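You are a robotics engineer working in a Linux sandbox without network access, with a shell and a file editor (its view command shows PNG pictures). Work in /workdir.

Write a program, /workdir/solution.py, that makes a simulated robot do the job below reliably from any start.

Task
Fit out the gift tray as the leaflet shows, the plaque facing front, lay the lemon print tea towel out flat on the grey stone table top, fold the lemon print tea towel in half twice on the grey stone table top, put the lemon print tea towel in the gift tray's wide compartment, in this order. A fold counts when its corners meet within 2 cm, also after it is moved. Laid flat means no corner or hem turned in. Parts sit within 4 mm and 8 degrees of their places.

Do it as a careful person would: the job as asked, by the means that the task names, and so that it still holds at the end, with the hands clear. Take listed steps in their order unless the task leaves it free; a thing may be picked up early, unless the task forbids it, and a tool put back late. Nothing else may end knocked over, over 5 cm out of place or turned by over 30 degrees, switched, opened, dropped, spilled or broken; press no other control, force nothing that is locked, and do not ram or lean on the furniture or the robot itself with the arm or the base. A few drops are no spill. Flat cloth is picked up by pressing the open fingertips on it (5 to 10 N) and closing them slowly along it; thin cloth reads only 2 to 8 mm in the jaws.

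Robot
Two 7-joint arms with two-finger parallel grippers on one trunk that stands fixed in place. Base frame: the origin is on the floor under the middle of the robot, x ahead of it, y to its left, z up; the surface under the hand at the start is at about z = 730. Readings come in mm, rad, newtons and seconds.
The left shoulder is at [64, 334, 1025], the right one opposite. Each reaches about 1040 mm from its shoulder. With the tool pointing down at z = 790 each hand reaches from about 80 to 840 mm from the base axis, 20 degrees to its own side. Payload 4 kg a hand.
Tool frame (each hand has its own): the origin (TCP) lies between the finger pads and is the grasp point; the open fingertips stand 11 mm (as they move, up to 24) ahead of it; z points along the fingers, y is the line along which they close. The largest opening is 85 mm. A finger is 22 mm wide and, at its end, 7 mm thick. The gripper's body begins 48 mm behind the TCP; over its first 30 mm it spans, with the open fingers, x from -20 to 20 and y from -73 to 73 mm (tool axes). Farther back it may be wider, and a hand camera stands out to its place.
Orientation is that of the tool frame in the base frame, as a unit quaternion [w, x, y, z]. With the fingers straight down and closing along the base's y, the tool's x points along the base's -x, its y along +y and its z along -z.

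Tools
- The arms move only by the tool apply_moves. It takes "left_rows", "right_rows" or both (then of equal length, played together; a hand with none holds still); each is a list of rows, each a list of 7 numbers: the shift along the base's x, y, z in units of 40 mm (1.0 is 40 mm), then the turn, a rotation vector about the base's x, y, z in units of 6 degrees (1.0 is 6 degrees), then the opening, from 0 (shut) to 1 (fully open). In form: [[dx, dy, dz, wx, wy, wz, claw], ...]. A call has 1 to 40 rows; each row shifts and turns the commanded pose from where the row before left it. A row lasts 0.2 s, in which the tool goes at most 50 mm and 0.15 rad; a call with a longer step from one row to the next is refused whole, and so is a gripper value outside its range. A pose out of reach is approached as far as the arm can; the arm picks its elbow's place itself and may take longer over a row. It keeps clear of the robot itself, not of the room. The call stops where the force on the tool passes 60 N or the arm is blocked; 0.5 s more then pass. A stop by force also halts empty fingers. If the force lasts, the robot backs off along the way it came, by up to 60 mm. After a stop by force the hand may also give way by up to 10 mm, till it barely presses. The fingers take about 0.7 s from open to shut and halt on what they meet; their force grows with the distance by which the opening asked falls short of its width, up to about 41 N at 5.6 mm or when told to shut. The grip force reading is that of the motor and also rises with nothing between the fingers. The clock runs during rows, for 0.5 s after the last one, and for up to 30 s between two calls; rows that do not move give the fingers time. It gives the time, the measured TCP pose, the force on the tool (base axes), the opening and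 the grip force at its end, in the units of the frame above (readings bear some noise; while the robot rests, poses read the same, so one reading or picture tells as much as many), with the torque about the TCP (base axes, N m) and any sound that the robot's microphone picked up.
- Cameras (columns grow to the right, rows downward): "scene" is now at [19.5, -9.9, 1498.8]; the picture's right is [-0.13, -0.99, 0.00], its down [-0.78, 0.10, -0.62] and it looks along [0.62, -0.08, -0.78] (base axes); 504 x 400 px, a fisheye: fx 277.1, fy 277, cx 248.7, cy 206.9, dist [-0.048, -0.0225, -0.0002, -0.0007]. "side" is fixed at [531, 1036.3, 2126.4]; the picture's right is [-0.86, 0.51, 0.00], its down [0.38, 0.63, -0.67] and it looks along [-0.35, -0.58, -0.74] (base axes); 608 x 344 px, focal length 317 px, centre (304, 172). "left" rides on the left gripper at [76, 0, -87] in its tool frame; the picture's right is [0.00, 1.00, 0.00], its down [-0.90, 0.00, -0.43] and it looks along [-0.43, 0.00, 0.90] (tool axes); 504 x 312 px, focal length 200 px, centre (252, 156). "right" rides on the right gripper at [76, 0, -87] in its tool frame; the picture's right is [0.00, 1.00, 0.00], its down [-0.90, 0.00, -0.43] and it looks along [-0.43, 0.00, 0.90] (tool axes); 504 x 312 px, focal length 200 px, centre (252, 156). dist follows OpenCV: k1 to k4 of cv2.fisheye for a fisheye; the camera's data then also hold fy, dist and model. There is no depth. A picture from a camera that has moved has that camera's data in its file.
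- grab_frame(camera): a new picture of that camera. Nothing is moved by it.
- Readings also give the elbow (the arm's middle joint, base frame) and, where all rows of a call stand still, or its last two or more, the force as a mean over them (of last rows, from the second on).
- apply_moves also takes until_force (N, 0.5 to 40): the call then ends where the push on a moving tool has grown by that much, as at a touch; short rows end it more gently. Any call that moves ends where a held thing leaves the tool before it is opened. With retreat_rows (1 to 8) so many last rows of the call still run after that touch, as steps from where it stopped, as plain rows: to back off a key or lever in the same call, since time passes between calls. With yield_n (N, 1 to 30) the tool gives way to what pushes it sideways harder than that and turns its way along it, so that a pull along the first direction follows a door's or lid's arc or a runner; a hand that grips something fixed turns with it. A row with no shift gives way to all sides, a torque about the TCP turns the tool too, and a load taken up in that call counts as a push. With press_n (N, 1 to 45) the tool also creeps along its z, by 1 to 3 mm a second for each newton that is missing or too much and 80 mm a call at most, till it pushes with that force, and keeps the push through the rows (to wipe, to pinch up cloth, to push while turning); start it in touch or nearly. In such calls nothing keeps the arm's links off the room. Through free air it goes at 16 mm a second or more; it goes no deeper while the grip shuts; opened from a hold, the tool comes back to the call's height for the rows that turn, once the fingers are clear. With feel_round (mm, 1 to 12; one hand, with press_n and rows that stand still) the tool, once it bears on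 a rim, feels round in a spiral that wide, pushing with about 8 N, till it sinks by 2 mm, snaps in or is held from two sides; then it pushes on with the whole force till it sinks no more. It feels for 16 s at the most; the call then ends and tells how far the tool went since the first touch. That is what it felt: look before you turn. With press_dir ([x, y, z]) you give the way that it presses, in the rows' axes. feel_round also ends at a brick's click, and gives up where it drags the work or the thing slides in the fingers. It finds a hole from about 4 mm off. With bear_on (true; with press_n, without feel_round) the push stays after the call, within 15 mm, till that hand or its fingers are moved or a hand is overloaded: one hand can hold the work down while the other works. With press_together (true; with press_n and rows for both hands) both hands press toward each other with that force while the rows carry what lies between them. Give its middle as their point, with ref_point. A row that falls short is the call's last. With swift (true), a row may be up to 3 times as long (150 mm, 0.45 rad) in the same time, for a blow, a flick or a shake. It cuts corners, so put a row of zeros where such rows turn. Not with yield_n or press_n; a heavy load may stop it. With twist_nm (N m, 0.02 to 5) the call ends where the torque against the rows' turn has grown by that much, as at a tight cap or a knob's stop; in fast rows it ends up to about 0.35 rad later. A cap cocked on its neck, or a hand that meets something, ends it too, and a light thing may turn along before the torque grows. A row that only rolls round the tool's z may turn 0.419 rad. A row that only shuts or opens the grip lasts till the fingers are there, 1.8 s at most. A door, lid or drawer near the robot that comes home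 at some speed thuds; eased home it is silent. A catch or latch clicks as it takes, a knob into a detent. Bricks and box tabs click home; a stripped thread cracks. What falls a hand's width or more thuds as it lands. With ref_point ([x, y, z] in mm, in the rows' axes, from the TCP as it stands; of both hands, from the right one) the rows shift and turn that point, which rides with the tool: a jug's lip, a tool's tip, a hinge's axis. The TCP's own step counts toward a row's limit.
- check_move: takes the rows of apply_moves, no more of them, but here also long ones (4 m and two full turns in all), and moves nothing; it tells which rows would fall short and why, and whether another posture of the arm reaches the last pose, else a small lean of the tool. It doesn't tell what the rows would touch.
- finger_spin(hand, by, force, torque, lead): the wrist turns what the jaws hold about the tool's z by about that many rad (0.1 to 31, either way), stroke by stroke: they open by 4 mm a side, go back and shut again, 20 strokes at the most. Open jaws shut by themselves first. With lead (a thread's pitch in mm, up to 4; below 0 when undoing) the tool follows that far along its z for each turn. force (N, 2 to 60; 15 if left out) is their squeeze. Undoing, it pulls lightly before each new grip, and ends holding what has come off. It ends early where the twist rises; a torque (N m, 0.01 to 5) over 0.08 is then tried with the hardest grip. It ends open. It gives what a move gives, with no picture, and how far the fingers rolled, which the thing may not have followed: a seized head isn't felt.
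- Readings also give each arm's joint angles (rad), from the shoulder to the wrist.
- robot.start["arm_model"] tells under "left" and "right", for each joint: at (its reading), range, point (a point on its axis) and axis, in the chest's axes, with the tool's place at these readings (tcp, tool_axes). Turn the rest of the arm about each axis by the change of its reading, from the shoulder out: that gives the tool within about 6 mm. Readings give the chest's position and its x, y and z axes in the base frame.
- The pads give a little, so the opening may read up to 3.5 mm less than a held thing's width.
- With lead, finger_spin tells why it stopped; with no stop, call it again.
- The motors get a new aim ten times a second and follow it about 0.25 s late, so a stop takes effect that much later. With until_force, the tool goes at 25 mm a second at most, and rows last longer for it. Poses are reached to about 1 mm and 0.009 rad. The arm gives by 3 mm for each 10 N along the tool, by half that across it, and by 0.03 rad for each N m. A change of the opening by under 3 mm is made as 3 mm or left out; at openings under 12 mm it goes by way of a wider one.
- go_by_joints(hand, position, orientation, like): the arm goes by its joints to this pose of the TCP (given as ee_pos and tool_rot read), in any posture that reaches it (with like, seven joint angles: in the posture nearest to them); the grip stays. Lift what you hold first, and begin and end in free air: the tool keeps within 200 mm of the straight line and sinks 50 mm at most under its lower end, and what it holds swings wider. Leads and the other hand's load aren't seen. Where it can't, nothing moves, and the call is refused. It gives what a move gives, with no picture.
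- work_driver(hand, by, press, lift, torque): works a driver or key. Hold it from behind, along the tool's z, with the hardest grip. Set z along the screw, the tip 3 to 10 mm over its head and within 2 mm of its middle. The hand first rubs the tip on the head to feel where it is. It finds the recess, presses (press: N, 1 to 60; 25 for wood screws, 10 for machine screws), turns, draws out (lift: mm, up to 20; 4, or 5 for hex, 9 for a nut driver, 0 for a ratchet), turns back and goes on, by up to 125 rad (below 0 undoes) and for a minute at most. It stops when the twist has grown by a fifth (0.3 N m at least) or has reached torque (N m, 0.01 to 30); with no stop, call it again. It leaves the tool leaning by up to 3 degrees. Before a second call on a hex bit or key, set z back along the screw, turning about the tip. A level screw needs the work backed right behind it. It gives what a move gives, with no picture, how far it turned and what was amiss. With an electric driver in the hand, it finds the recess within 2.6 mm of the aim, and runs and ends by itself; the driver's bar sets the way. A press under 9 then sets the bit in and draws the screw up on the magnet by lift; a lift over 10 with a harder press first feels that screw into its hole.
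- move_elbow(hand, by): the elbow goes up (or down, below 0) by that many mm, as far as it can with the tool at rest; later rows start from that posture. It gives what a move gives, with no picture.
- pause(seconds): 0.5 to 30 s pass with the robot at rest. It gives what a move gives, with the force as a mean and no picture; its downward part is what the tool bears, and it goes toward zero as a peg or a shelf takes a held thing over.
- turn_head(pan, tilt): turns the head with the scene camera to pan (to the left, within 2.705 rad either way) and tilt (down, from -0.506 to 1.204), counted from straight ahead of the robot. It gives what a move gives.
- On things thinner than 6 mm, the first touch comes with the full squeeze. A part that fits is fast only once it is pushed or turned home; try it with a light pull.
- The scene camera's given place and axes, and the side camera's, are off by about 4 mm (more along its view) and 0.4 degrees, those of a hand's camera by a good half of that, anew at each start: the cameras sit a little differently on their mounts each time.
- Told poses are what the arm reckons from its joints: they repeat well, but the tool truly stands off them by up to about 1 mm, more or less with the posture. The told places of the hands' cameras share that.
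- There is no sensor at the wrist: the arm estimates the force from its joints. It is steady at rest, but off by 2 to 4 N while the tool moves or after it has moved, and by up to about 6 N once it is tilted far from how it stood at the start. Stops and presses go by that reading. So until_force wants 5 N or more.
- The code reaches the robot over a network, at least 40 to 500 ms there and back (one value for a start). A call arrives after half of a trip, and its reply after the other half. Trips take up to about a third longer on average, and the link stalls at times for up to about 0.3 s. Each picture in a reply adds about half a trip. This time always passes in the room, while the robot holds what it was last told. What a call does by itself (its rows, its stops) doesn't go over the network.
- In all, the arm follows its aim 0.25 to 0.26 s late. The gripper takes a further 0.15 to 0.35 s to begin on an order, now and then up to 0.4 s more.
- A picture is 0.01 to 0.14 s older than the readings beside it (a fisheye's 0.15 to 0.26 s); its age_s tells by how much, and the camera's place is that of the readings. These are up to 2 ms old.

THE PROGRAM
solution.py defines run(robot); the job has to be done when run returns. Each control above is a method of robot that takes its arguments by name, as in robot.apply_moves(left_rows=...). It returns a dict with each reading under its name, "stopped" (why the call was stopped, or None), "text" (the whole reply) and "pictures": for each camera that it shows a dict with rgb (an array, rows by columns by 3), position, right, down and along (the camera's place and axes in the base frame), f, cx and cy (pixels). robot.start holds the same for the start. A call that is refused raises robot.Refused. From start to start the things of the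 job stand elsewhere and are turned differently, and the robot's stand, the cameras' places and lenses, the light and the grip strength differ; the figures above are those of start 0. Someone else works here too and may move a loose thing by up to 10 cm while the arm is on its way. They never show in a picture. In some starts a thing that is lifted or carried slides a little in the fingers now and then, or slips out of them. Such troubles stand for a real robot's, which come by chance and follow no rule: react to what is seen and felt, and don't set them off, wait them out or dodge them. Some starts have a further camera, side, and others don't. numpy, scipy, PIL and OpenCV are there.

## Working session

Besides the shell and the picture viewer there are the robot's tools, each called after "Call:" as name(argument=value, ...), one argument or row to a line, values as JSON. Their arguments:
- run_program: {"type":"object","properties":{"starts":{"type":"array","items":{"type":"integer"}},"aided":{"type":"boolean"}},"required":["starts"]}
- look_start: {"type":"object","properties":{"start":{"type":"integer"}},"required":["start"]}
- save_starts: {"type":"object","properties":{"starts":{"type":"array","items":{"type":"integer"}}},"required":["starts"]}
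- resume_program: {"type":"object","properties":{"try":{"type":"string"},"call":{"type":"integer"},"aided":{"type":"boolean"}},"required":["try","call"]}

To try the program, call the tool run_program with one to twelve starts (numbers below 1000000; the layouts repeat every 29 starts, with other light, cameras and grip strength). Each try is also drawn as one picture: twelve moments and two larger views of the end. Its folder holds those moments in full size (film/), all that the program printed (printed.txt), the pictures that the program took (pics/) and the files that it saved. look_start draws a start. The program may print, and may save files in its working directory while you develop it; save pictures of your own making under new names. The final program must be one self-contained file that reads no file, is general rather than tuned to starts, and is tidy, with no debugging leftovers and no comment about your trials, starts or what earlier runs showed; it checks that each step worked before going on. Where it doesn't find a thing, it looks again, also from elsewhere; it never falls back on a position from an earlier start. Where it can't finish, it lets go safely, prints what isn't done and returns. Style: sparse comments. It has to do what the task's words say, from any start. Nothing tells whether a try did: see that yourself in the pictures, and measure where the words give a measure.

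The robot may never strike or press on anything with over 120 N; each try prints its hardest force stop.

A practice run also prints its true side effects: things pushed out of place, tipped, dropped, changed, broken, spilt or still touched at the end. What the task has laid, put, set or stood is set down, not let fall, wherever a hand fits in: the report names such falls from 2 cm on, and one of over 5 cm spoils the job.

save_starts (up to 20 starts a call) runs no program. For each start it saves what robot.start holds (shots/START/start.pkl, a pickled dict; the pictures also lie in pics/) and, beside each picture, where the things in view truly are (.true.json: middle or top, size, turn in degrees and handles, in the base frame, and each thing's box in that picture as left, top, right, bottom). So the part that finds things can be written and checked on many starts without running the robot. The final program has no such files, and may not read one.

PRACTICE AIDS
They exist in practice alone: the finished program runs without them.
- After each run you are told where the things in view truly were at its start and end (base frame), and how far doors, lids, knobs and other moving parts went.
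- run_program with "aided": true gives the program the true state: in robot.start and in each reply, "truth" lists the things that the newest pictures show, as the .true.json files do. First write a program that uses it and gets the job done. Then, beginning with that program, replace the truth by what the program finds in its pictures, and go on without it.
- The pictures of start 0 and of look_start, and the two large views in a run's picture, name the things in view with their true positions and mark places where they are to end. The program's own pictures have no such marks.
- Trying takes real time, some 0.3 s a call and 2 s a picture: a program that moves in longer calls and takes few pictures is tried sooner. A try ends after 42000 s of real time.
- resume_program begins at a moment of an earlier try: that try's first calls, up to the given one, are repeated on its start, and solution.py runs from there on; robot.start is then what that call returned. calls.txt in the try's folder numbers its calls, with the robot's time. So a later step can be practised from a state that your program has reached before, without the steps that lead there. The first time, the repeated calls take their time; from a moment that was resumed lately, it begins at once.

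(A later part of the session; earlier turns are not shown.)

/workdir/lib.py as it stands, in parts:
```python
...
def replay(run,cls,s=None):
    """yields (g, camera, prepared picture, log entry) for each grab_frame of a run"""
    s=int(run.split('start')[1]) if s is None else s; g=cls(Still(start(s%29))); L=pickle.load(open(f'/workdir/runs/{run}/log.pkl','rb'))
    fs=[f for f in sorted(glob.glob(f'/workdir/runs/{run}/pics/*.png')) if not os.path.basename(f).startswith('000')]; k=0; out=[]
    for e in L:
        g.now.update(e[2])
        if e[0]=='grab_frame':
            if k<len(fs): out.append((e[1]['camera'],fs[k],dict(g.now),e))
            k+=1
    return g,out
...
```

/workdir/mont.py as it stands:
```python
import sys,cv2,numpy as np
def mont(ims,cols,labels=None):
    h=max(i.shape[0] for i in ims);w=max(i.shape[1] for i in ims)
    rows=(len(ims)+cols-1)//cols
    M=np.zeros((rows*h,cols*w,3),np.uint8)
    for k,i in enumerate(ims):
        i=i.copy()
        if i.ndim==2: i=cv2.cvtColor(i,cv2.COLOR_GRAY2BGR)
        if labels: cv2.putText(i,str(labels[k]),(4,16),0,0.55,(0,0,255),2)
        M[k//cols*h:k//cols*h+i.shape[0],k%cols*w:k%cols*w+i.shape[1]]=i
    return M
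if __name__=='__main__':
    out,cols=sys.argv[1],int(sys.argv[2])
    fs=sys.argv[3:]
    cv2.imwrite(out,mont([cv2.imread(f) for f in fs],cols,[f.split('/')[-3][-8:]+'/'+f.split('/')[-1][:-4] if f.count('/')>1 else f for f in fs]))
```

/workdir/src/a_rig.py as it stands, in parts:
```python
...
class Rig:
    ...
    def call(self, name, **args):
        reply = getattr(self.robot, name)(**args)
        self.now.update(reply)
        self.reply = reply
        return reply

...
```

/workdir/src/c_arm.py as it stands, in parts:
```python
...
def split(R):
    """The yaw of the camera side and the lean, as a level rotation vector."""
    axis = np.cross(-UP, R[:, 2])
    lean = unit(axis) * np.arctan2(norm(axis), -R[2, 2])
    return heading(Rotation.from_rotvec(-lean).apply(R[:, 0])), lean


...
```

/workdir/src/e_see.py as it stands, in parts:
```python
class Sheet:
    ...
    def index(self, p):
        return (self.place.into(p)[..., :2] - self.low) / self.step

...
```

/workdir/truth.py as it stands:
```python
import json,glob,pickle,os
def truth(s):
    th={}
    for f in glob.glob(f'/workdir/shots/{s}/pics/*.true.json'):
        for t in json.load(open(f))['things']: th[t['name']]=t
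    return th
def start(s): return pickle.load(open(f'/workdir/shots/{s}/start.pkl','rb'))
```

View /workdir/v/b.png

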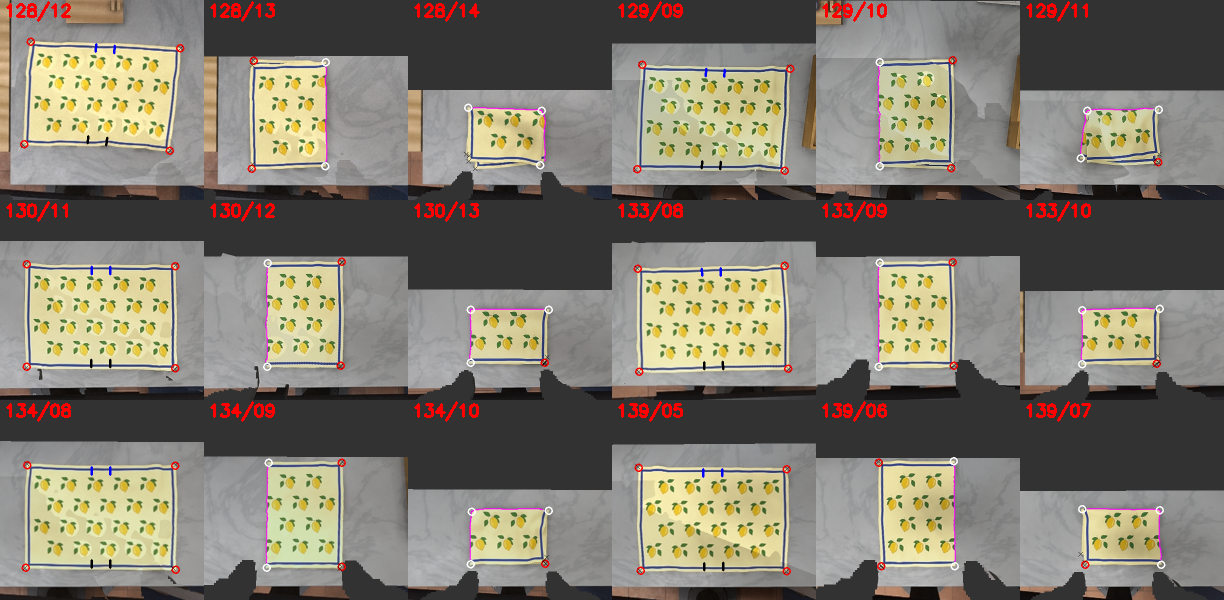

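```bash
cd /workdir && cat > sn.py <<'E'
"""sn.py scale cols RUN:start:call[:side] ... -> v/b.png; side l/r picks that hand's picture of the snap ending at call"""
from lib import *
ims=[];lab=[]
for a in sys.argv[3:]:
    r,s,c,*h=a.split(':'); run=f'{r}_start{s}'; L=pickle.load(open(f'runs/{run}/log.pkl','rb'))
    fs=[f for f in sorted(glob.glob(f'runs/{run}/pics/*.png')) if not os.path.basename(f).startswith('000')]
    idx=[i+1 for i,e in enumerate(L) if e[0]=='grab_frame']; fs=fs[-len(idx):]; c=int(c)-(h==['l'])
    im=cv2.imread(fs[idx.index(c)])[40:260,72:432]; k=float(sys.argv[1]); ims.append(cv2.resize(im,None,fx=k,fy=k,interpolation=cv2.INTER_AREA)); lab.append(a)
cv2.imwrite('v/b.png',mont(ims,int(sys.argv[2]),lab))
E
python3 sn.py 0.9 4 035:130:371:r 035:130:376:r 035:130:406:r 035:130:411:r 035:133:346:r 035:133:351:r 035:133:381:r 035:133:381:l 035:139:321:l 035:139:326:l 035:139:357:l 035:139:326:r
```

```text
(no output)
```

View /workdir/v/b.png

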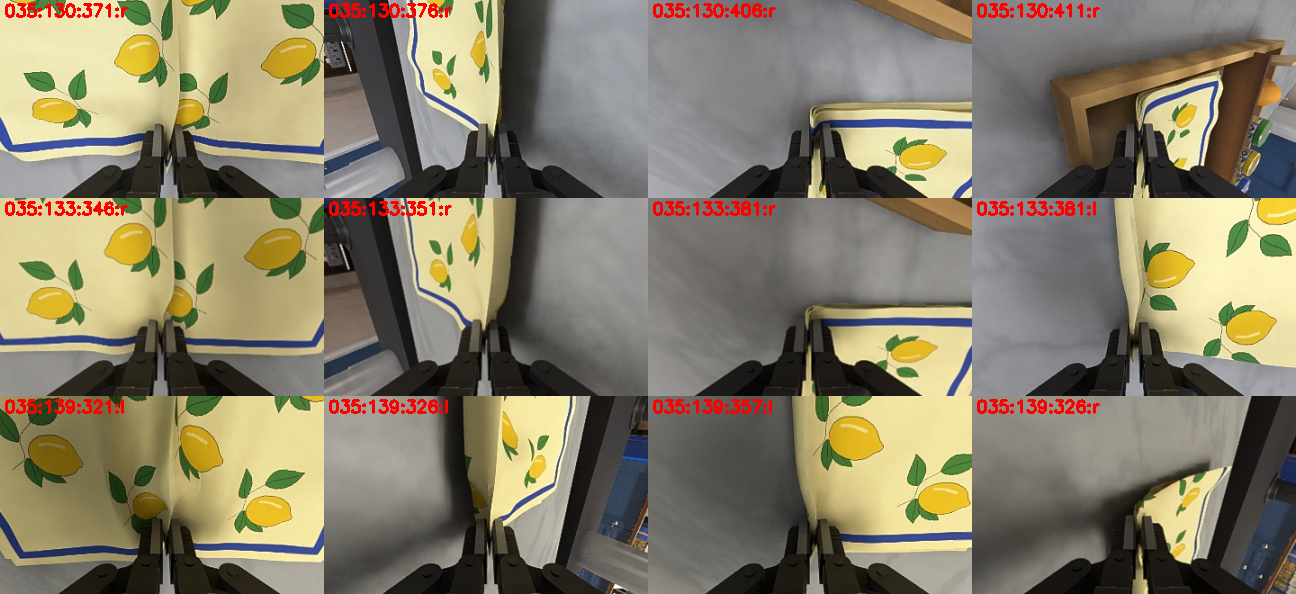

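```bash
cd /workdir && ls sim; for r in 024 025 026 027 028 029 030 031 032 033; do d=$(ls -d runs/${r}_*); echo "== $d"; sed 's/\[\[.*\]\]//' $d/out.txt | cut -c1-100 | head -24 | tr '\n' '|' | sed 's/  */ /g' | cut -c1-900; echo; done
```

```text
MUJOCO_LOG.TXT
a1.py
a2.py
a3.py
a4.py
a5.py
b1.py
b2.py
b3.py
b4.py
b5.py
b6.py
e1.py
e2.py
e3.py
e4.py
h.py
own.py
sp.py
vi.py
x.py
== runs/024_start66
start c=1 t=614 r=1788 0.51 84.8 85.2||probe right 46 8 30 0 [(5, 46.4, 7.3), (7, 21.6, 8.3, 1.9), (9, 2.0, 8.0, 41.7)]| c=9 t=637 r=1903 0.48 84.8 2.0|probe left 46 8 30 0 [(13, 46.0, 7.6), (15, 20.8, 7.2, 0.0), (17, 3.6, 7.2, 42.0)]| c=17 t=657 r=2048 0.45 3.6 2.0|

== runs/025_start66
start c=1 t=614 r=3 0.51 84.8 85.2||pinch c=8 t=631 r=83 0.48 21.6 23.2|pinch c=11 t=636 r=143 0.45 4.4 8.0| carried [4.8, 8.4] span 186 |laid c=15 t=647 r=258 0.3 4.8 8.4|open c=18 t=651 r=298 0.3 12.0 10.8|open c=21 t=653 r=314 0.29 29.6 30.0|up c=24 t=654 r=325 0.3 29.6 30.0|[37, 37, 48, 144, 180, 183]|

== runs/026_start66
start c=1 t=614 r=4 0.51 84.8 85.2||probe right 46 8 30 0 [(5, 46.4, 9.2), (7, 1.6, 8.1, 42.0)]| c=7 t=632 r=90 0.48 84.8 1.6|probe left 46 8 20 0 [(11, 46.4, 9.1), (13, 2.4, 8.2, 12.8)]| c=13 t=650 r=215 0.46 2.4 1.6| carried [2.4, 1.6] span 186 |laid c=17 t=661 r=297 0.3 2.4 1.6|up c=21 t=666 r=328 0.31 30.4 29.6|[59, 111, 138, 142, 183, 197]|{'left': ([297.6, 221.6, 45.0], 89.7), 'right': ([296.4, 36.1, 45.0], -90.3)}|S1r a=0.31 n=2 c=26 t=677 r=346 0.31 84.8 85.2|FOLD2 [228. 268.] [59, 111, 138, 142, 183, 197] |

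== runs/027_start66
start c=1 t=614 r=3 0.51 84.8 85.2||pinch c=8 t=635 r=97 0.46 3.6 2.0|| carried [3.6, 2.0] span 196 |laid c=12 t=646 r=175 0.26 3.6 2.0|up c=16 t=650 r=201 0.26 29.6 30.0|[5, 76, 76, 105, 180, 181]|

== runs/028_start66
start c=1 t=614 r=4 0.51 84.8 85.2||pinch c=8 t=636 r=122 0.44 3.6 4.8||lift c=11 t=637 r=140 0.4 3.6 4.8|lift c=14 t=640 r=158 0.19 3.6 4.8| carried [4.0, 4.8] span 186 |laid c=17 t=648 r=235 0.3 4.0 4.8|up c=21 t=652 r=268 0.32 30.0 29.6|[5, 20, 53, 55, 71, 72]|

== runs/029_start66
start c=1 t=614 r=4 0.51 84.8 85.2||pinch c=8 t=638 r=141 0.45 4.0 6.0|| carried [4.4, 6.4] span 186 |laid c=12 t=649 r=253 0.25 4.4 6.4|up c=16 t=654 r=294 0.26 30.0 30.0|[4, 5, 5, 19, 23, 23]|{'left': ([291.6, 221.6, 45.0], 89.7), 'right': ([290.4, 36.1, 45.0], -90.3)}|

== runs/030_start66
start c=1 t=614 r=3 0.51 84.8 85.2||pinch c=8 t=643 r=172 0.45 4.8 6.0|| carried [4.0, 6.8] span 202 |laid c=12 t=655 r=270 0.24 4.0 6.8|up c=16 t=660 r=310 0.27 40.0 40.4|[6, 21, 25, 37, 54, 60]|{'left': ([320.6, 229.6, 47.0], 89.7), 'right': ([319.4, 28.1, 47.0], -90.3)}|

== runs/031_start66
start c=1 t=614 r=3 0.51 84.8 85.2||lead c=5 t=630 r=59 0.48 4.0 56.4|pinch c=9 t=636 r=115 0.45 4.0 4.8|[([-1.3, -2.9, 4.8], 41.5), ([-1.1, -2.6, 6.4], 42.1)] 754.0| carried [4.0, 5.2] span 188 |laid c=12 t=647 r=202 0.24 4.0 5.2| 761.0|up c=16 t=651 r=220 0.26 50.0 50.4|[5, 6, 7, 14, 18, 19] 750.0 | pinch left 4.0/42 right 12.8/39|edge c=23 t=663 r=309 0.22 4.0 12.8|757.0| carried [4.0, 4.8] span 188 |laid c=27 t=675 r=413 0.24 4.0 4.8| 765.0|open c=30 t=677 r=428 0.26 85.2 85.2|[5, 6, 8, 18, 19, 21] 754.0 |

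== runs/032_start66
start c=1 t=614 r=4 0.51 84.8 85.2||lead c=5 t=630 r=64 0.48 4.0 56.4|pinch c=9 t=636 r=118 0.45 4.0 5.6|[([0.4, -2.1, 4.2], 41.5), ([-0.4, -2.3, 6.3], 26.8)] 754.0|laid c=13 t=648 r=204 0.26 4.0 5.2| [3, 5, 5, 11, 13, 13] 754.0 [1.5, 3.5]|up c=17 t=652 r=225 0.27 26.0 26.4| [3, 4, 5, 11, 13, 13] 747.0 [0.2, 2.5]|regrip c=21 t=658 r=254 0.24 4.0 5.6| [3, 4, 4, 11, 11, 13] 751.0 [1.3, 6.5]|laid c=25 t=670 r=341 0.26 4.0 3.6| [5, 9, 12, 16, 16, 18] 754.0 [1.2, 6.5]|up c=29 t=675 r=371 0.27 26.0 26.4| [5, 10, 11, 14, 16, 17] 751.0 [1.4, 1.9]|press c=33 t=679 r=391 0.27 26.0 0.0| [5, 10, 11, 14, 16, 17] 751.0 [1.8, 1.9]|end c=36 t=681 r=401 0.27 26.0 0.0| [5, 10, 11, 14, 16, 17] 751.0 [1.9, 0.0]|

== runs/033_start66
S1r a=0.50 n=2 c=3 t=618 r=6 0.51 84.8 85.2|held c=11 t=644 r=131 0.43 5.6 4.0| [3, 7, 264, 267, 270, 273] 758.0|laid c=16 t=658 r=252 0.26 5.2 2.8| [13, 20, 21, 26, 36, 43] 767.0|up c=20 t=663 r=276 0.28 26.4 26.0| [13, 22, 22, 26, 37, 44] 752.0| slid tray seen [1.5, -0.1, -0.0] 182 -25 F 4 |tray [2.2, 0.3, -0.7]|S2r a=0.28 n=1 c=36 t=699 r=349 0.28 85.2 85.2|FOLD2 [173. 252.]|held c=43 t=715 r=409 0.29 0.0 2.8| [17, 22, 22, 25, 27, 43] 751.0|olution.py", line 1986, in lay_pack| self.carry(lift.rise(roll=roll), 24)| ~~~~~~~~~~^^^^^^^^^^^^^^^^^^^^^^^^^^| File "solution.py", line 2139, in carry| super().carry(ways,*a,**k)| ~~~~~~~~~~~~~^^^^^^^^^^^^^| File "solution.py", line 2112, in carry| r=super().carry(ways,*a,**k)| File "solution.py", line 1807, in carry| raise Slipped("the towel slips out of the fingers")|<run_path>.Slipped: the towel slips out of the fingers|
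```

```bash
cd /workdir && cat x6.py; wc -l sim/*.py; sed -n 1,60p sim/$(ls -S sim | grep '\.py$' | head -1) | cut -c1-220
```

```text
def snaps(g,m=''):
    for h in HANDS: g.frame(h)
    say(g,m); P('   ',gaps(g),tw(g)['top_z'])
class X(Dev):
    def lay_pack(s,*a): snaps(s,'held'); super().lay_pack(*a); snaps(s,'up')
    def carry(s,ways,*a,**k):
        super().carry(ways,*a,**k)
        if len(ways['left'])>3: snaps(s,'laid')
@guarded
def run(robot):
    g=resumed(robot,X); cloth=g.view_bed(g.bed.origin,380); g.pack=Place(cloth.middle,90)
    g.second_fold(cloth); g.shift_tray(g.serving_place()); P('tray',err(g.tray,plc(thing(g,'wooden gift'))))
    cloth=g.view_bed(g.pack.origin,300); P('FOLD2',cloth.box()[1].round())
    g.put_in_tray(cloth); g.wait('left'); g.look('right',g.tray.out([-46,0,0]),300); P(L(g.tray.into(cor(g)),0),L(g.tray.into(tw(g)['corners']),0))
    8 sim/a1.py
   10 sim/a2.py
    9 sim/a3.py
    8 sim/a4.py
   10 sim/a5.py
    3 sim/b1.py
    8 sim/b2.py
    9 sim/b3.py
   18 sim/b4.py
   11 sim/b5.py
   13 sim/b6.py
   12 sim/e1.py
   23 sim/e2.py
   14 sim/e3.py
   18 sim/e4.py
   28 sim/h.py
  219 sim/own.py
   14 sim/sp.py
   10 sim/vi.py
    6 sim/x.py
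  451 total
"""my own rough towel model behind the robot's API (development only)"""
import sys,os,time,pickle,numpy as np,cv2,mujoco
sys.path.insert(0,'/workdir')
from scipy.spatial.transform import Rotation
import lib,warnings
warnings.simplefilter('ignore',UserWarning)
from truth import truth,start
class Refused(Exception): pass
H=lib.HANDS
def hand_xml(h,mu):
    f=''.join(f'''<body name="{h}f{k}" gravcomp="1"><joint name="{h}j{k}" type="slide" axis="0 {s} 0" range="0 .045" damping="60" armature="0.3" solreflimit="0.005 1"/>
      <geom type="box" size=".011 .0035 .02" pos="0 {s*.0035} -.02" mass=".03" friction="{mu}" priority="2" solref="0.004 1" solimp="0.95 0.98 0.001" contype="2" conaffinity="0"/></body>''' for k,s in enumerate((1,-1)))
    return f'''<body name="{h}m" mocap="true"/><body name="{h}" gravcomp="1"><freejoint name="{h}"/><inertial pos="0 0 0" mass="1" diaginertia=".02 .02 .02"/>{f}</body>'''
def patches(nx,ny,mu):
    out=''; xs=np.linspace(0,nx-1,7).round().astype(int); ys=np.linspace(0,ny-1,3).round().astype(int)
    for x0,x1 in zip(xs,xs[1:]):
        for y0,y1 in zip(ys,ys[1:]):
            vs=[i*ny+j for i in range(x0,x1+1) for j in range(y0,y1+1)]; w=y1-y0+1; el=[]
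            for i in range(x1-x0):
                for j in range(w-1): a=i*w+j; el+=[a,a+w,a+w+1,a,a+w+1,a+1]
            out+=f'<flex name="p{x0}_{y0}" dim="2" radius="0.001" body="{" ".join("t_%d"%v for v in vs)}" vertex="{"0 0 0 "*len(vs)}" element="{" ".join(map(str,el))}"><contact selfcollide="auto" internal="false" solref=
    return '<deformable>'+out+'</deformable>'
def model(nx,ny,young,mu_t,mu_c,mu_f,visc,extra,dt=0.002,mass=.04):
    return f'''<mujoco><option timestep="{dt}" solver="CG" iterations="40" tolerance="1e-7" integrator="implicitfast" jacobian="sparse"/>
<size memory="80M"/>
<worldbody>{extra}{hand_xml("left",mu_f)}{hand_xml("right",mu_f)}
<flexcomp name="t" type="grid" dim="2" count="{nx} {ny} 1" spacing="{.45/(nx-1)} {.32/(ny-1)} .01" mass="{mass}" radius="0.001">
<edge equality="true" solref="0.005 1"/><contact selfcollide="none" internal="false" contype="0" conaffinity="0"/>
<elasticity young="{young}" poisson="0" thickness="0.001" elastic2d="bend" damping="0"/></flexcomp></worldbody>{patches(nx,ny,mu_c)}
<equality>{"".join(f'<joint joint1="{h}j0" joint2="{h}j1" solref="0.005 1"/>' for h in H)}{"".join(f'<connect name="{h}{k}_{j}" body1="{h}f{k}" body2="t_{j}" anchor="0 0 0" active="false" solref="0.005 1"/>' for h in H f
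<actuator>{"".join(f'<position joint="{h}j{k}" kp="6000" forcerange="-14 14"/>' for h in H for k in (0,1))}</actuator></mujoco>'''
def texture():
    im=np.zeros((320,450,3),np.uint8); im[:]=(240,235,185); y,x=np.mgrid[:320,:450]; d=np.minimum(np.minimum(x,449-x),np.minimum(y,319-y))
    im[abs(d-13)<3]=(60,70,150)
    for i in range(5):
        for j in range(4):
            c=(65+75*i+25*(j%2),55+70*j); cv2.ellipse(im,c,(13,17),20,0,360,(230,205,40),-1)
            for o in ((-16,-18),(20,-8),(8,-26)): cv2.ellipse(im,(c[0]+o[0],c[1]+o[1]),(5,9),40,0,360,(70,125,55),-1)
    return im
TEX=texture()
class Bot:
    Refused=Refused
    def __init__(b,s,nx=19,ny=14,young=2e4,mu_t=.5,mu_c=.5,mu_f=1.3,visc=2.5,seed=0):
        b.s=s; b.start=dict(start(s)); b.tr=truth(s); b.now={k:v for k,v in b.start.items() if k!='pictures'}; b.t=0; b.rng=np.random.default_rng(seed)
        T=b.tr['grey stone table top']; y=T['yaw']-90; b.table=lib.Place(lib.at(T['top'],730)-390*lib.direction(y),y)
        b.arm={h:lib.Arm(h,b.start) for h in H}; b.nx,b.ny=nx,ny; b.boxes=[]
        def bx(pl,lo,hi,col):
            c=pl.out(np.add(lo,hi)/2)/1000; z=np.subtract(hi,lo)/2000; b.boxes.append((pl,lo,hi,col))
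            return f'<geom type="box" pos="{c[0]} {c[1]} {c[2]}" size="{z[0]} {z[1]} {z[2]}" euler="0 0 {pl.yaw}" friction="{mu_t}" priority="1" solref="0.005 1" contype="0" conaffinity="3"/>'
        ex=bx(b.table,(0,-590,-40),(780,590,0),(160,160,160))
        o=b.tr['wooden gift tray']; pl=lib.Place(lib.at(o['centre'],730),o['yaw']); w=(205,150,85)
        ex+='<body>'+bx(pl,(-150,-138,0),(150,138,6),w)+bx(pl,(-150,-138,0),(-140,138,36),w)+bx(pl,(50,-138,0),(150,138,40),w)+bx(pl,(-150,-138,0),(150,-128,36),w)+bx(pl,(-150,128,0),(150,138,36),w)+'</body>'
        o=b.tr['cup board']; pl=lib.Place(lib.at(o['centre'],730),o['yaw']); ex+='<body>'+bx(pl,(-85,-140,0),(85,140,8),w)+'</body>'
        sp=mujoco.MjSpec.from_string(model(nx,ny,young,mu_t,mu_c,.3,visc,ex))
        for k in range(nx*ny): sp.body('t_%d'%k).add_geom(type=mujoco.mjtGeom.mjGEOM_SPHERE,size=[.001,0,0],contype=1,conaffinity=0,mass=0)
        b.m=m=sp.compile(); b.att={(h,k):[] for h in H for k in (0,1)}; b.d=mujoco.MjData(m)
        b.vb=m.flex_vertbodyid[-nx*ny:].copy(); b.q0=m.jnt_qposadr[m.body_jntadr[b.vb[0]]]; b.v0=m.jnt_dofadr[m.body_jntadr[b.vb[0]]]; b.rest=m.body_pos[b.vb].copy()
        b.visc=visc; m.dof_damping[b.v0:]=m.body_mass[b.vb[0]]*visc
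        b.tri=m.flex_elem.reshape(-1,3)[-2*(nx-1)*(ny-1):].copy(); b.uv=(b.rest[:,:2]*1000+[225,160])*[449/450,319/320]
        b.ci=[0,(nx-1)*ny,ny-1,nx*ny-1]
```

```bash
cd /workdir && ls && wc -l src/* && cat build.py && cat x7.py
```

```text
base0.py
build.py
cl.py
cloths.py
cm.py
cp.py
cz.py
dev.py
e1.py
ed.py
exp_head.py
exp_towel.py
exp_tray.py
fake.py
hv.py
iktest.py
jt.py
keep
last.py
leaflets.pkl
lg.py
lg2.py
lib.py
lt.py
mont.py
old
out.txt
pics
pv.py
runs
shots
show.py
sim
sn.py
solution.py
src
src_bak014
src_bak021
src_bak034
start0
summ.py
summ.txt
sv.py
t1.py
t10.py
t11.py
t12.py
t13.py
t14.py
t15.py
t16.py
t17.py
t18.py
t19.py
t2.py
t20.py
t21.py
t22.py
t23.py
t24.py
t25.py
t26.py
t27.py
t28.py
t29.py
t3.py
t30.py
t31.py
t4.py
t5.py
t6.py
t7.py
t8.py
t9.py
tc.py
tr.sh
truth.py
tv.py
tw.sh
v
x1.py
x2.py
x3.py
x4.py
x5.py
x6.py
x6h.py
x7.py
   161 src/a_rig.py
    35 src/b_cam.py
   160 src/c_arm.py
   152 src/d_motion.py
   139 src/e_see.py
    94 src/f_fit.py
   219 src/g_scene.py
   236 src/h_parts.py
   245 src/i_fitter.py
    86 src/s_slide.py
   177 src/t_cloth.py
   333 src/u_towel.py
    92 src/v_fold.py
  2129 total
"""build.py EXP [RUN CALL]: solution.py from src + dev wrappers; embeds the state of RUN at CALL for a resume"""
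import sys,glob,pickle,base64
txt=''.join(open(f).read() for f in sorted(glob.glob('src/[a-y]_*.py')))
state=None
if len(sys.argv)>2:
    from t8 import *
    run,call=sys.argv[2],int(sys.argv[3]); s=int(run.split('start')[1].split('_')[0]); Lg=pickle.load(open(f'runs/{run}/log.pkl','rb'))[:call]
    state=next((e[2]['state'] for e in Lg[::-1] if 'state' in e[2]),None)
    if state is None:
        g=world(s%29); f=lambda p:(p.origin.tolist(),p.yaw); _,F=replay(run,Seer); o=[o for o in F if o[0]=='right'][-4]; prep(g,o)
        state=dict(table=f(g.table),tray=f(g.tray),board=f(g.board),leaflet=f(plc(LF[s%29])),mount=[0]*6,grey={'right':g.grey['right'].tolist()})
    st=start(s%29); state['start']={k:st[k] for k in ('arm_model','chest position','left_joint angles','right_joint angles')}; state['s']=s
txt+='\nSTATE=%r\n'%(state,)
open('solution.py','w').write(txt+''.join(open(f).read() for f in ('exp_head.py','exp_tray.py','exp_towel.py',sys.argv[1])))
def sides(c): q=c.quad(); return [round(norm(q[i]-q[(i+1)%4])) for i in range(4)]
def snaps(g,m=''):
    for h in HANDS: g.frame(h)
    P('  ',m,'c=%d'%len(LOG),gaps(g),g.width('left'),g.width('right'))
class Late(Exception): pass
class X(Dev):
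    limit=3300
    def next_lay(s,c):
        if time.time()-T0>s.limit: raise Late
        return super().next_lay(c)
    def lay_pack(s,*a): snaps(s,'held'); super().lay_pack(*a)
    def play(s,tr,**k):
        r=super().play(tr,**k)
        if k.get('press_n')==6: P('   drawn',*['%s %s/%.0f'%(h,s.width(h),s.now[h+'_grasp_force']) for h in tr])
        return r
    def carry(s,ways,*a,**k):
        r=super().carry(ways,*a,**k)
        if s.pack and len(ways['left'])>3: snaps(s,'laid')
        return r
@guarded
def run(robot):
    g=X(robot); v=int(abs(robot.start['left_ee_pos'][0])*10+abs(robot.start['right_ee_pos'][1])*10)
    try: g.fit_out()
    except Trouble as e: P('TRAY FAILED',e); g.clear_hands()
    P('DONE t',g.now['time'],'real %.0f'%(time.time()-T0)); P('TOWEL'); home=g.board; tray=g.tray
    g.shift_board(g.table.inner([625,g.table.into(home.origin)[1],0],-90)); t0=g.now['time']; g.towel=1
    try: g.spread()
    except (Late,Trouble): pass
    cloth=g.last; P('SPREAD',cloth.lies_flat(),round(g.now['time']-t0),sides(cloth))
    if cloth.area<0.85*LONG*SHORT: return
    g.first_fold(cloth); cloth=g.view_bed(g.pack.origin,380); P('FOLD1',cloth.box()[1].round(),sides(cloth),gaps(g))
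    g.second_fold(cloth); cloth=g.view_bed(g.pack.origin,300); P('FOLD2',cloth.box()[1].round(),sides(cloth),gaps(g))
    g.shift_tray(g.serving_place()); cloth=g.view_bed(g.pack.origin,300)
    g.put_in_tray(cloth); g.wait('left'); g.look('right',g.tray.out([-46,0,0]),300); P('TRAY',gaps(g),L(g.tray.into(cor(g)),0))
    g.shift_tray(tray); g.shift_board(home); say(g,'HOME')
```

```bash
cd /workdir && for s in 129 135 138; do echo "=== $s"; sed '/DONE/q' runs/035_start$s/out.txt | cut -c1-170 | head -70; done
```

```text
=== 129
divider r cost 0.0 0 w6 seat c27
    see [-0.7, 0.1, 0.0]
    down True -0.2 []
    seated True [1.1, -1.1, -0.0] 0
plaque r cost 2.8 -40 w4 bench0 c48
    see [-0.1, -0.2, 0.0]
plaque r cost 0.0 0 w4 seat c62
    TROUBLE iew of [ 503. -386.  766.] for the right hand c62 [262.0, -378.0, 118.0] 14.0
    peer 0.35 [-272.8, -108.4, 57.4] tilt1/13
    peer 0.39 [34.0, 17.2, 292.0] tilt1/90
    peer 0.33 [59.8, -271.7, -9.9] tilt1/6
    peer 0.28 [0.9, -281.5, 42.1]
    peer 0.39 [34.0, 261.7, 103.2] tilt1/90
TRAY FAILED the plaque is not to be seen
DONE t 246.6 real 493
=== 135
divider r cost 0.3 -10 w6 seat c24
    see [-0.2, 0.6, 0.0]
    down True 0.2 []
    seated True [2.2, -0.1, 0.0] 0
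plaque r cost 0.5 -30 w4 seat c50
    see [0.4, 0.3, 0.0]
    down True 0.0 []
    seated True [1.3, 0.3, 0.0] 0
candle r cost 0.2 -20 w39 seat c71
    see [0.4, 1.9, 1.0]
    down True -0.3 []
    seated True [0.8, -0.9, 2.0] 0
green cup r cost 3.1 50 w41 bench0 c95
    see [-0.6, 0.2, -0.3] tilt78/79
green cup r cost 0.0 -10 w41 seat c109
    see [0.6, -0.1, 0.0]
    down True 0.2 []
    seated True [0.7, 0.9, 0.0] 0
yellow cup r cost 0.0 0 w41 seat c131
    see [0.2, -0.2, 0.0]
    down True -5.0 []
    seated True [1.8, 0.7, 0.0] 0
stock ['blue cup']
blue cup r cost 2.4 30 w41 bench0 c153
    unconfirmed 0.00 [-3.5, -6.0, 0.0] true [142.7, 324.2, 14.7] tilt0/79
    TROUBLE blue cup is not where it was c155 [-1.0, -16.0, 103.0] 85.1
    peer 0.46 [145.4, 645.8, 14.7] tilt0/79
    peer 0.97 [-0.5, 0.3, 0.0]
blue cup r cost 0.0 0 w41 seat c171
    see [-0.8, 0.1, 0.0]
  ! 180 ['stopped in row 6 (right hand): the held thing left the tool; the commanded pose is now the measured one']
    TROUBLE ing slips out of the fingers c180 [169.0, 203.0, 149.0] 30.7
    peer 0.46 [3.9, -3.7, -17.3] tilt180/175
    peer 0.37 [-0.9, 313.4, 11.4] tilt180/153
    peer 0.93 [-69.2, 6.0, -4.0] tilt180/178
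    TROUBLE blue cup cannot be reached c204 [134.0, 95.0, 106.0] 85.1
    peer 0.92 [-68.9, 5.0, -3.1] tilt180/178
    TROUBLE blue cup cannot be reached c212 [130.0, 108.0, 107.0] 85.1
    peer 0.92 [-68.7, 5.1, -3.6] tilt180/178
    TROUBLE blue cup cannot be reached c220 [130.0, 108.0, 108.0] 85.1
    peer 0.92 [-69.4, 5.6, -3.5] tilt180/179
    TROUBLE blue cup cannot be reached c228 [135.0, 96.0, 109.0] 85.1
    peer 0.92 [-69.1, 5.6, -3.4] tilt180/177
    TROUBLE blue cup cannot be reached c236 [130.0, 103.0, 110.0] 85.1
    peer 0.92 [-69.4, 5.4, -3.3] tilt180/179
    TROUBLE blue cup cannot be reached c244 [133.0, 98.0, 111.0] 85.1
    peer 0.92 [-69.3, 5.6, -2.8] tilt180/178
    TROUBLE blue cup cannot be reached c252 [136.0, 96.0, 111.0] 85.1
    peer 0.92 [-69.0, 5.5, -3.1] tilt180/178
    TROUBLE blue cup cannot be reached c263 [130.0, 109.0, 106.0] 85.1
TRAY FAILED the blue cup is not in its place
DONE t 605.5 real 1299
=== 138
divider r cost 0.0 0 w6 seat c26
    see [-0.7, 0.6, 0.0]
    down True 4.5 ['press_n']
    seated True [1.4, 0.7, 0.0] 0
plaque r cost 0.2 -20 w4 seat c49
    see [0.6, -1.5, 0.0]
  ! 61 ['stopped in row 16 (right hand): the held thing left the tool; the commanded pose is now the measured one']
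    TROUBLE ing slips out of the fingers c61 [322.0, -132.0, 149.0] 0.0
    peer 0.29 [93.1, 356.9, 17.8] tilt90/12
    peer 0.47 [246.0, 99.2, -39.1] tilt90/12
  ! 87 ['right hand out of reach, approached as far as the arm can: row 19 (row 19: joint 1, 7 at its end (1 is at the shoulder); short by ']
  ! 90 ['right hand out of reach, approached as far as the arm can: row 2 (row 2: joint 1, 7 at its end (1 is at the shoulder); short by 19']
  ! 93 ['right hand out of reach, approached as far as the arm can: row 2 (row 2: joint 1, 7 at its end (1 is at the shoulder); short by 13']
    peer 0.30 [88.7, 192.4, 92.2] tilt90/29
TRAY FAILED the plaque is not to be seen
DONE t 274.1 real 525
```

```bash
cd /workdir && cat src/a_rig.py src/d_motion.py
```

```text
from contextlib import suppress
from itertools import product

import numpy as np
import cv2
from scipy import ndimage
from scipy.optimize import least_squares, minimize
from scipy.spatial.transform import Rotation

HANDS = ("left", "right")
SIDE = {"left": 1, "right": -1}
JAW = 85.0
CAMERA_AT = np.array([76.0, 0.0, -87.0])
UP = np.array([0.0, 0.0, 1.0])
DOWN = [0, 0, -1]


class Trouble(Exception):
    pass


class Slipped(Trouble):
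    pass


class Lost(Trouble):
    pass


def other(h):
    return HANDS[h == "left"]


def unit(v):
    v = np.asarray(v, float)
    return v / np.maximum(np.linalg.norm(v, axis=-1, keepdims=True), 1e-9)


def norm(v):
    return float(np.linalg.norm(v))


def wrap(a):
    return (a + 180.0) % 360.0 - 180.0


def heading(v):
    return float(np.degrees(np.arctan2(v[1], v[0])))


def direction(yaw):
    return np.array([np.cos(np.radians(yaw)), np.sin(np.radians(yaw)), 0.0])


def at(p, z):
    return np.array([p[0], p[1], z], float)


def turn(axis, degrees):
    return Rotation.from_rotvec(unit(axis) * np.radians(degrees)).as_matrix()


def rotvec(R):
    return Rotation.from_matrix(R).as_rotvec()


def tool(yaw, pitch=0.0, roll=0.0):
    """Fingers down, camera side toward yaw; pitch swings the fingertips toward the camera side."""
    down = np.diag([1.0, -1.0, -1.0])
    return turn(UP, yaw) @ turn([0, 1, 0], -pitch) @ turn([1, 0, 0], roll) @ down


class Rig:
    """The robot, with its newest readings and the poses that were last commanded."""

    def __init__(self, robot):
        self.robot = robot
        self.now = dict(robot.start)
        self.aim = {h: self.pose(h) for h in HANDS}
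        self.claw = {h: float(np.clip(self.width(h) / JAW, 0, 1)) for h in HANDS}

    def call(self, name, **args):
        reply = getattr(self.robot, name)(**args)
        self.now.update(reply)
        self.reply = reply
        return reply

    def pos(self, h):
        return np.array(self.now[h + "_ee_pos"], float)

    def rot(self, h):
        w, x, y, z = self.now[h + "_tool_rot"]
        return Rotation.from_quat([x, y, z, w]).as_matrix()

    def pose(self, h):
        return self.pos(h), self.rot(h)

    def width(self, h):
        return float(self.now[h + "_gripper_width"])

    def force(self, h):
        return np.array(self.now[h + "_contact_force"], float)

    def joints(self, h):
        return np.array(self.now[h + "_joint angles"], float)

    def play(self, tracks, **options):
        """Plays equally long lists of (position, rotation, claw), one entry a row."""
        n = len(next(iter(tracks.values())))
        for i in range(0, n, 40):
            rows = {}
            for h, track in tracks.items():
                p0, R0 = self.aim[h]
                rows[h + "_rows"] = []
                for p, R, claw in track[i:i + 40]:
                    row = [*((p - p0) / 40), *(np.degrees(rotvec(R @ R0.T)) / 6), np.clip(claw, 0, 1)]
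                    rows[h + "_rows"].append([round(float(v), 5) for v in row])
                    p0, R0 = p, R
                self.aim[h], self.claw[h] = (p0, R0), claw
            reply = self.call("apply_moves", **rows, **options)
            stopped, short = reply["stopped"], "out of reach" in reply["text"]
            if short and not all(self.there(h, *self.aim[h], 10, 5) for h in tracks):
                stopped = stopped or "out of reach"
            if stopped or short or "press_n" in options:
                for h in tracks:
                    self.aim[h] = self.pose(h)
            if stopped and "left the tool" in stopped:
                raise Slipped("a thing slips out of the fingers")
            if stopped:
                return stopped
        return None

    def move(self, goals, step=45.0, swing=8.0, **options):
        """Moves one or both hands through equally many waypoints (position, rotation[, claw])."""
        tracks = {h: [] for h in goals}
        last = {h: (*self.aim[h], self.claw[h]) for h in goals}
        for k in range(len(next(iter(goals.values())))):
            legs, n = {}, 1
            for h, way in goals.items():
                p0, R0, c0 = last[h]
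                p = p0 if way[k][0] is None else np.asarray(way[k][0], float)
                R = R0 if way[k][1] is None else way[k][1]
                c = way[k][2] if len(way[k]) > 2 else c0
                w = rotvec(R @ R0.T)
                n = max(n, int(np.ceil(norm(p - p0) / step)), int(np.ceil(np.degrees(norm(w)) / swing)))
                legs[h], last[h] = (p0, R0, p, w, c), (p, R, c)
            for h, (p0, R0, p, w, c) in legs.items():
                for t in np.arange(1, n + 1) / n:
                    tracks[h].append((p0 + t * (p - p0), Rotation.from_rotvec(t * w).as_matrix() @ R0, c))
        return self.play(tracks, **options)

    def go(self, h, p=None, R=None, claw=None, **options):
        return self.move({h: [(p, R, self.claw[h] if claw is None else claw)]}, **options)

    def grip(self, hands, opening, rows=1, **options):
        hands = [hands] if isinstance(hands, str) else hands
        return self.play({h: [(*self.aim[h], c) for c in np.linspace(self.claw[h], opening / JAW, rows + 1)[1:]]
                          for h in hands}, **options)

    def frame(self, camera):
        return self.call("grab_frame", camera=camera)["pictures"][camera]


class Mover(Rig):
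    """Moves that mind the arms' reach and the room."""

    def __init__(self, robot):
        super().__init__(robot)
        self.arm = {h: Arm(h, robot.start) for h in HANDS}
        self.table = None
        self.solids = {}
        self.load = {}

    def floor(self):
        return self.table.origin[2]

    def room(self, points, only=None):
        """How far these points of the table lie from the named things, or from all and the table's front edge."""
        gaps = [distance(points) for name in only or self.solids if name != "arm" for distance in self.solids.get(name, [])]
        return np.min(gaps + [self.table.into(points)[..., 0] + 1000 * bool(only)], axis=0)

    def clearance(self, h, p, R, opening, skip=(), load=None):
        points, radii = self.arm[h].balls(p, R, opening)
        if load is not None:
            points, radii = np.vstack([points, load @ R.T + p]), np.r_[radii, np.zeros(len(load))]
        gaps = [(distance(points) - radii).min() for name, group in self.solids.items() if name not in skip
                for distance in group]
        return min(gaps, default=100.0)

    def apart(self, poses):
        (a, ra), (b, rb) = (self.arm[h].balls(*poses[h], 50) for h in HANDS)
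        return float((np.linalg.norm(a[:, None] - b[None], axis=-1) - ra[:, None] - rb[None]).min())

    def cost(self, h, p, R, opening, skip=(), rises=(0,), room=12.0):
        """Infinite for a pose out of reach or in collision; small for an easy one with room around it."""
        strain = max(self.arm[h].strain(p + rise * UP, R) for rise in rises)
        if strain >= 1:
            return np.inf
        gap = min(self.clearance(h, p + rise * UP, R, opening, skip) for rise in rises)
        return np.inf if gap < 1 else strain ** 2 + 3 * max(0, 1 - gap / room) ** 2

    def there(self, h, p, R, mm=6.0, degrees=3.0):
        return norm(self.pos(h) - p) < mm and np.degrees(norm(rotvec(R @ self.rot(h).T))) < degrees

    def raise_elbow(self, h, slack=60.0):
        p, R = self.pose(h)
        top = self.arm[h].elbow(p - HAND_LENGTH * R[:, 2])
        elbow = np.array(self.now[h + "_elbow"])
        if norm(top - elbow) > slack:
            self.call("move_elbow", hand=h, by=float(max(top[2] - elbow[2], 0) + 10))

    def wake(self):
        """Turns both wrists toward the middle of their range and raises the elbows."""
        axes = {h: self.robot.start["arm_model"][h]["axis"][6] for h in HANDS}
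        self.move({h: [(None, turn(axes[h], -np.degrees(self.joints(h)[6]) / 2) @ self.rot(h))] for h in HANDS})
        for h in HANDS:
            self.raise_elbow(h)

    def unwind(self, h):
        """Brings a wrist that has rolled over back to its usual side."""
        joints = self.joints(h)
        if abs(joints[4]) < 1.9:
            return
        u, v, z = self.table.into(self.pos(h))
        self.aim[h] = self.pose(h)
        self.move({h: [(self.table.out([u, v, max(z, 200)]), None), (self.table.out([min(u, 300), max(v, -250), max(z, 200)]), None)]})
        p = self.table.out([200, 250 if h == "left" else -120, 300])
        R = tool(self.arm[h].azimuth(p))
        x, y, z, w = Rotation.from_matrix(R).as_quat()
        try:
            self.call("go_by_joints", hand=h, position=p.tolist(), orientation=[w, x, y, z], like=list(self.robot.start[h + "_joint angles"]))
        except self.robot.Refused:
            raise Trouble(f"the {h} wrist cannot be turned back") from None
        self.aim[h] = self.pose(h)

    def route(self, h, p, R, height):
        p0, R0 = self.aim[h]
        a, b = (at(p0, max(p0[2], height)), R0), (at(p, max(p[2], height)), R)
        fine, kept = self.arm[h].between(a, b) + [b], [a]
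        for pose, (q, S) in zip(fine, fine[1:]):
            if norm(q - kept[-1][0]) > 44 or np.degrees(norm(rotvec(S @ kept[-1][1].T))) > 7.9:
                kept.append(pose)
        return [a] + [self.dodged(h, *pose) for pose in kept[1:]] + [b, (np.asarray(p, float), R)]

    def dodged(self, h, p, R):
        """A pose on the way, shifted off the wall and the leaflet as far as is needed."""
        low = [name for name in self.solids if name not in ("room", "leaflet")]
        for shift in sorted(((u, v, 0) for u in range(-120, 61, 20) for v in range(0, 221, 20)), key=norm):
            q = p + self.table.R @ shift
            if self.clearance(h, q, R, JAW, low, self.load.get(h)) > 18 and (not any(shift) or self.arm[h].strain(q, R) < 1):
                return q, R
        return p, R

    def stages(self, h, way):
        """The elbow drifts sideways as the hand turns, so near a wall the way is cut into short stages."""
        stages, turned = [[]], 0.0
        for (_, before, *_), pose in zip(way[:1] + way, way):
            elbow = self.arm[h].elbow(pose[0] - HAND_LENGTH * pose[1][:, 2])
            turned += np.degrees(norm(rotvec(pose[1] @ before.T)))
            if turned > max(20, (self.room(elbow, ["room"]) - 60) / 1.5):
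                stages, turned = stages + [[]], 0.0
            stages[-1].append(pose)
        return stages

    def travel(self, h, p, R, height=0.0, opening=None, step=45.0):
        """Goes to a pose by way of the given height."""
        for attempt in range(3):
            self.unwind(h)
            claw = self.claw[h] if opening is None else opening / JAW
            way = [(q, S, claw) for q, S in self.route(h, p, R, height)]
            for k, stage in enumerate(self.stages(h, [way[0][:2]] + way[1:])):
                if k:
                    self.raise_elbow(h, 25)
                stopped = self.move({h: stage}, step=step)
                if stopped:
                    break
            if self.there(h, p, R):
                return self.raise_elbow(h, 25 if self.room(np.array(self.now[h + "_elbow"]), ["room"]) < 170 else 60)
            self.aim[h] = self.pose(h)
            back = unit(at(self.arm[h].shoulder + [420, 0, 0] - self.pos(h), 0))
            self.go(h, self.pos(h) + 25 * back + [0, 0, 20 if self.pos(h)[2] < 1000 else -20])
            self.raise_elbow(h)
        raise Trouble(f"the {h} hand does not get to {np.round(p)}")

    def touch(self, h, p, force=6.0):
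        """Moves toward p till something is met; tells whether it was."""
        return bool(self.go(h, p, until_force=force))

    def view_pose(self, h, target, distance, yaws=None, pitch=15.0):
        """A pose whose camera has the target in the part of the picture that the fingers leave free."""
        arm, best = self.arm[h], (np.inf, None)
        base = arm.azimuth(target)
        for rank, yaw in enumerate(base + np.arange(-150, 151, 30) if yaws is None else yaws):
            for extra in (0, -15, 15, 30, 45):
                R = tool(yaw, pitch + extra)
                p = target - distance * (R @ unit([-0.22, 0, 1])) - R @ CAMERA_AT
                cost = self.cost(h, p, R, JAW, room=35) + abs(extra) / 25
                cost += np.degrees(norm(rotvec(R @ self.aim[h][1].T))) / 250 if yaws is None else rank / 10
                best = min(best, (cost, (p, R)), key=lambda b: b[0])
        if best[1] is None:
            raise Trouble(f"no view of {np.round(target)} for the {h} hand")
        return best[1]

    def look(self, h, target, distance, yaws=None, pitch=15.0):
        p, R = self.view_pose(h, np.asarray(target, float), distance, yaws, pitch)
        self.travel(h, p, R, min(p[2], 880), None if h in self.load else JAW)
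        return self.frame(h)

    def park(self, h, wide=20):
        arm = self.arm[h]
        u, v, z = self.table.into(at(arm.shoulder + 420 * direction(wide if h == "left" else -wide), 1080))
        p = self.table.out([u, max(v, -440), z])
        self.travel(h, p, tool(arm.azimuth(p)), 880)
```

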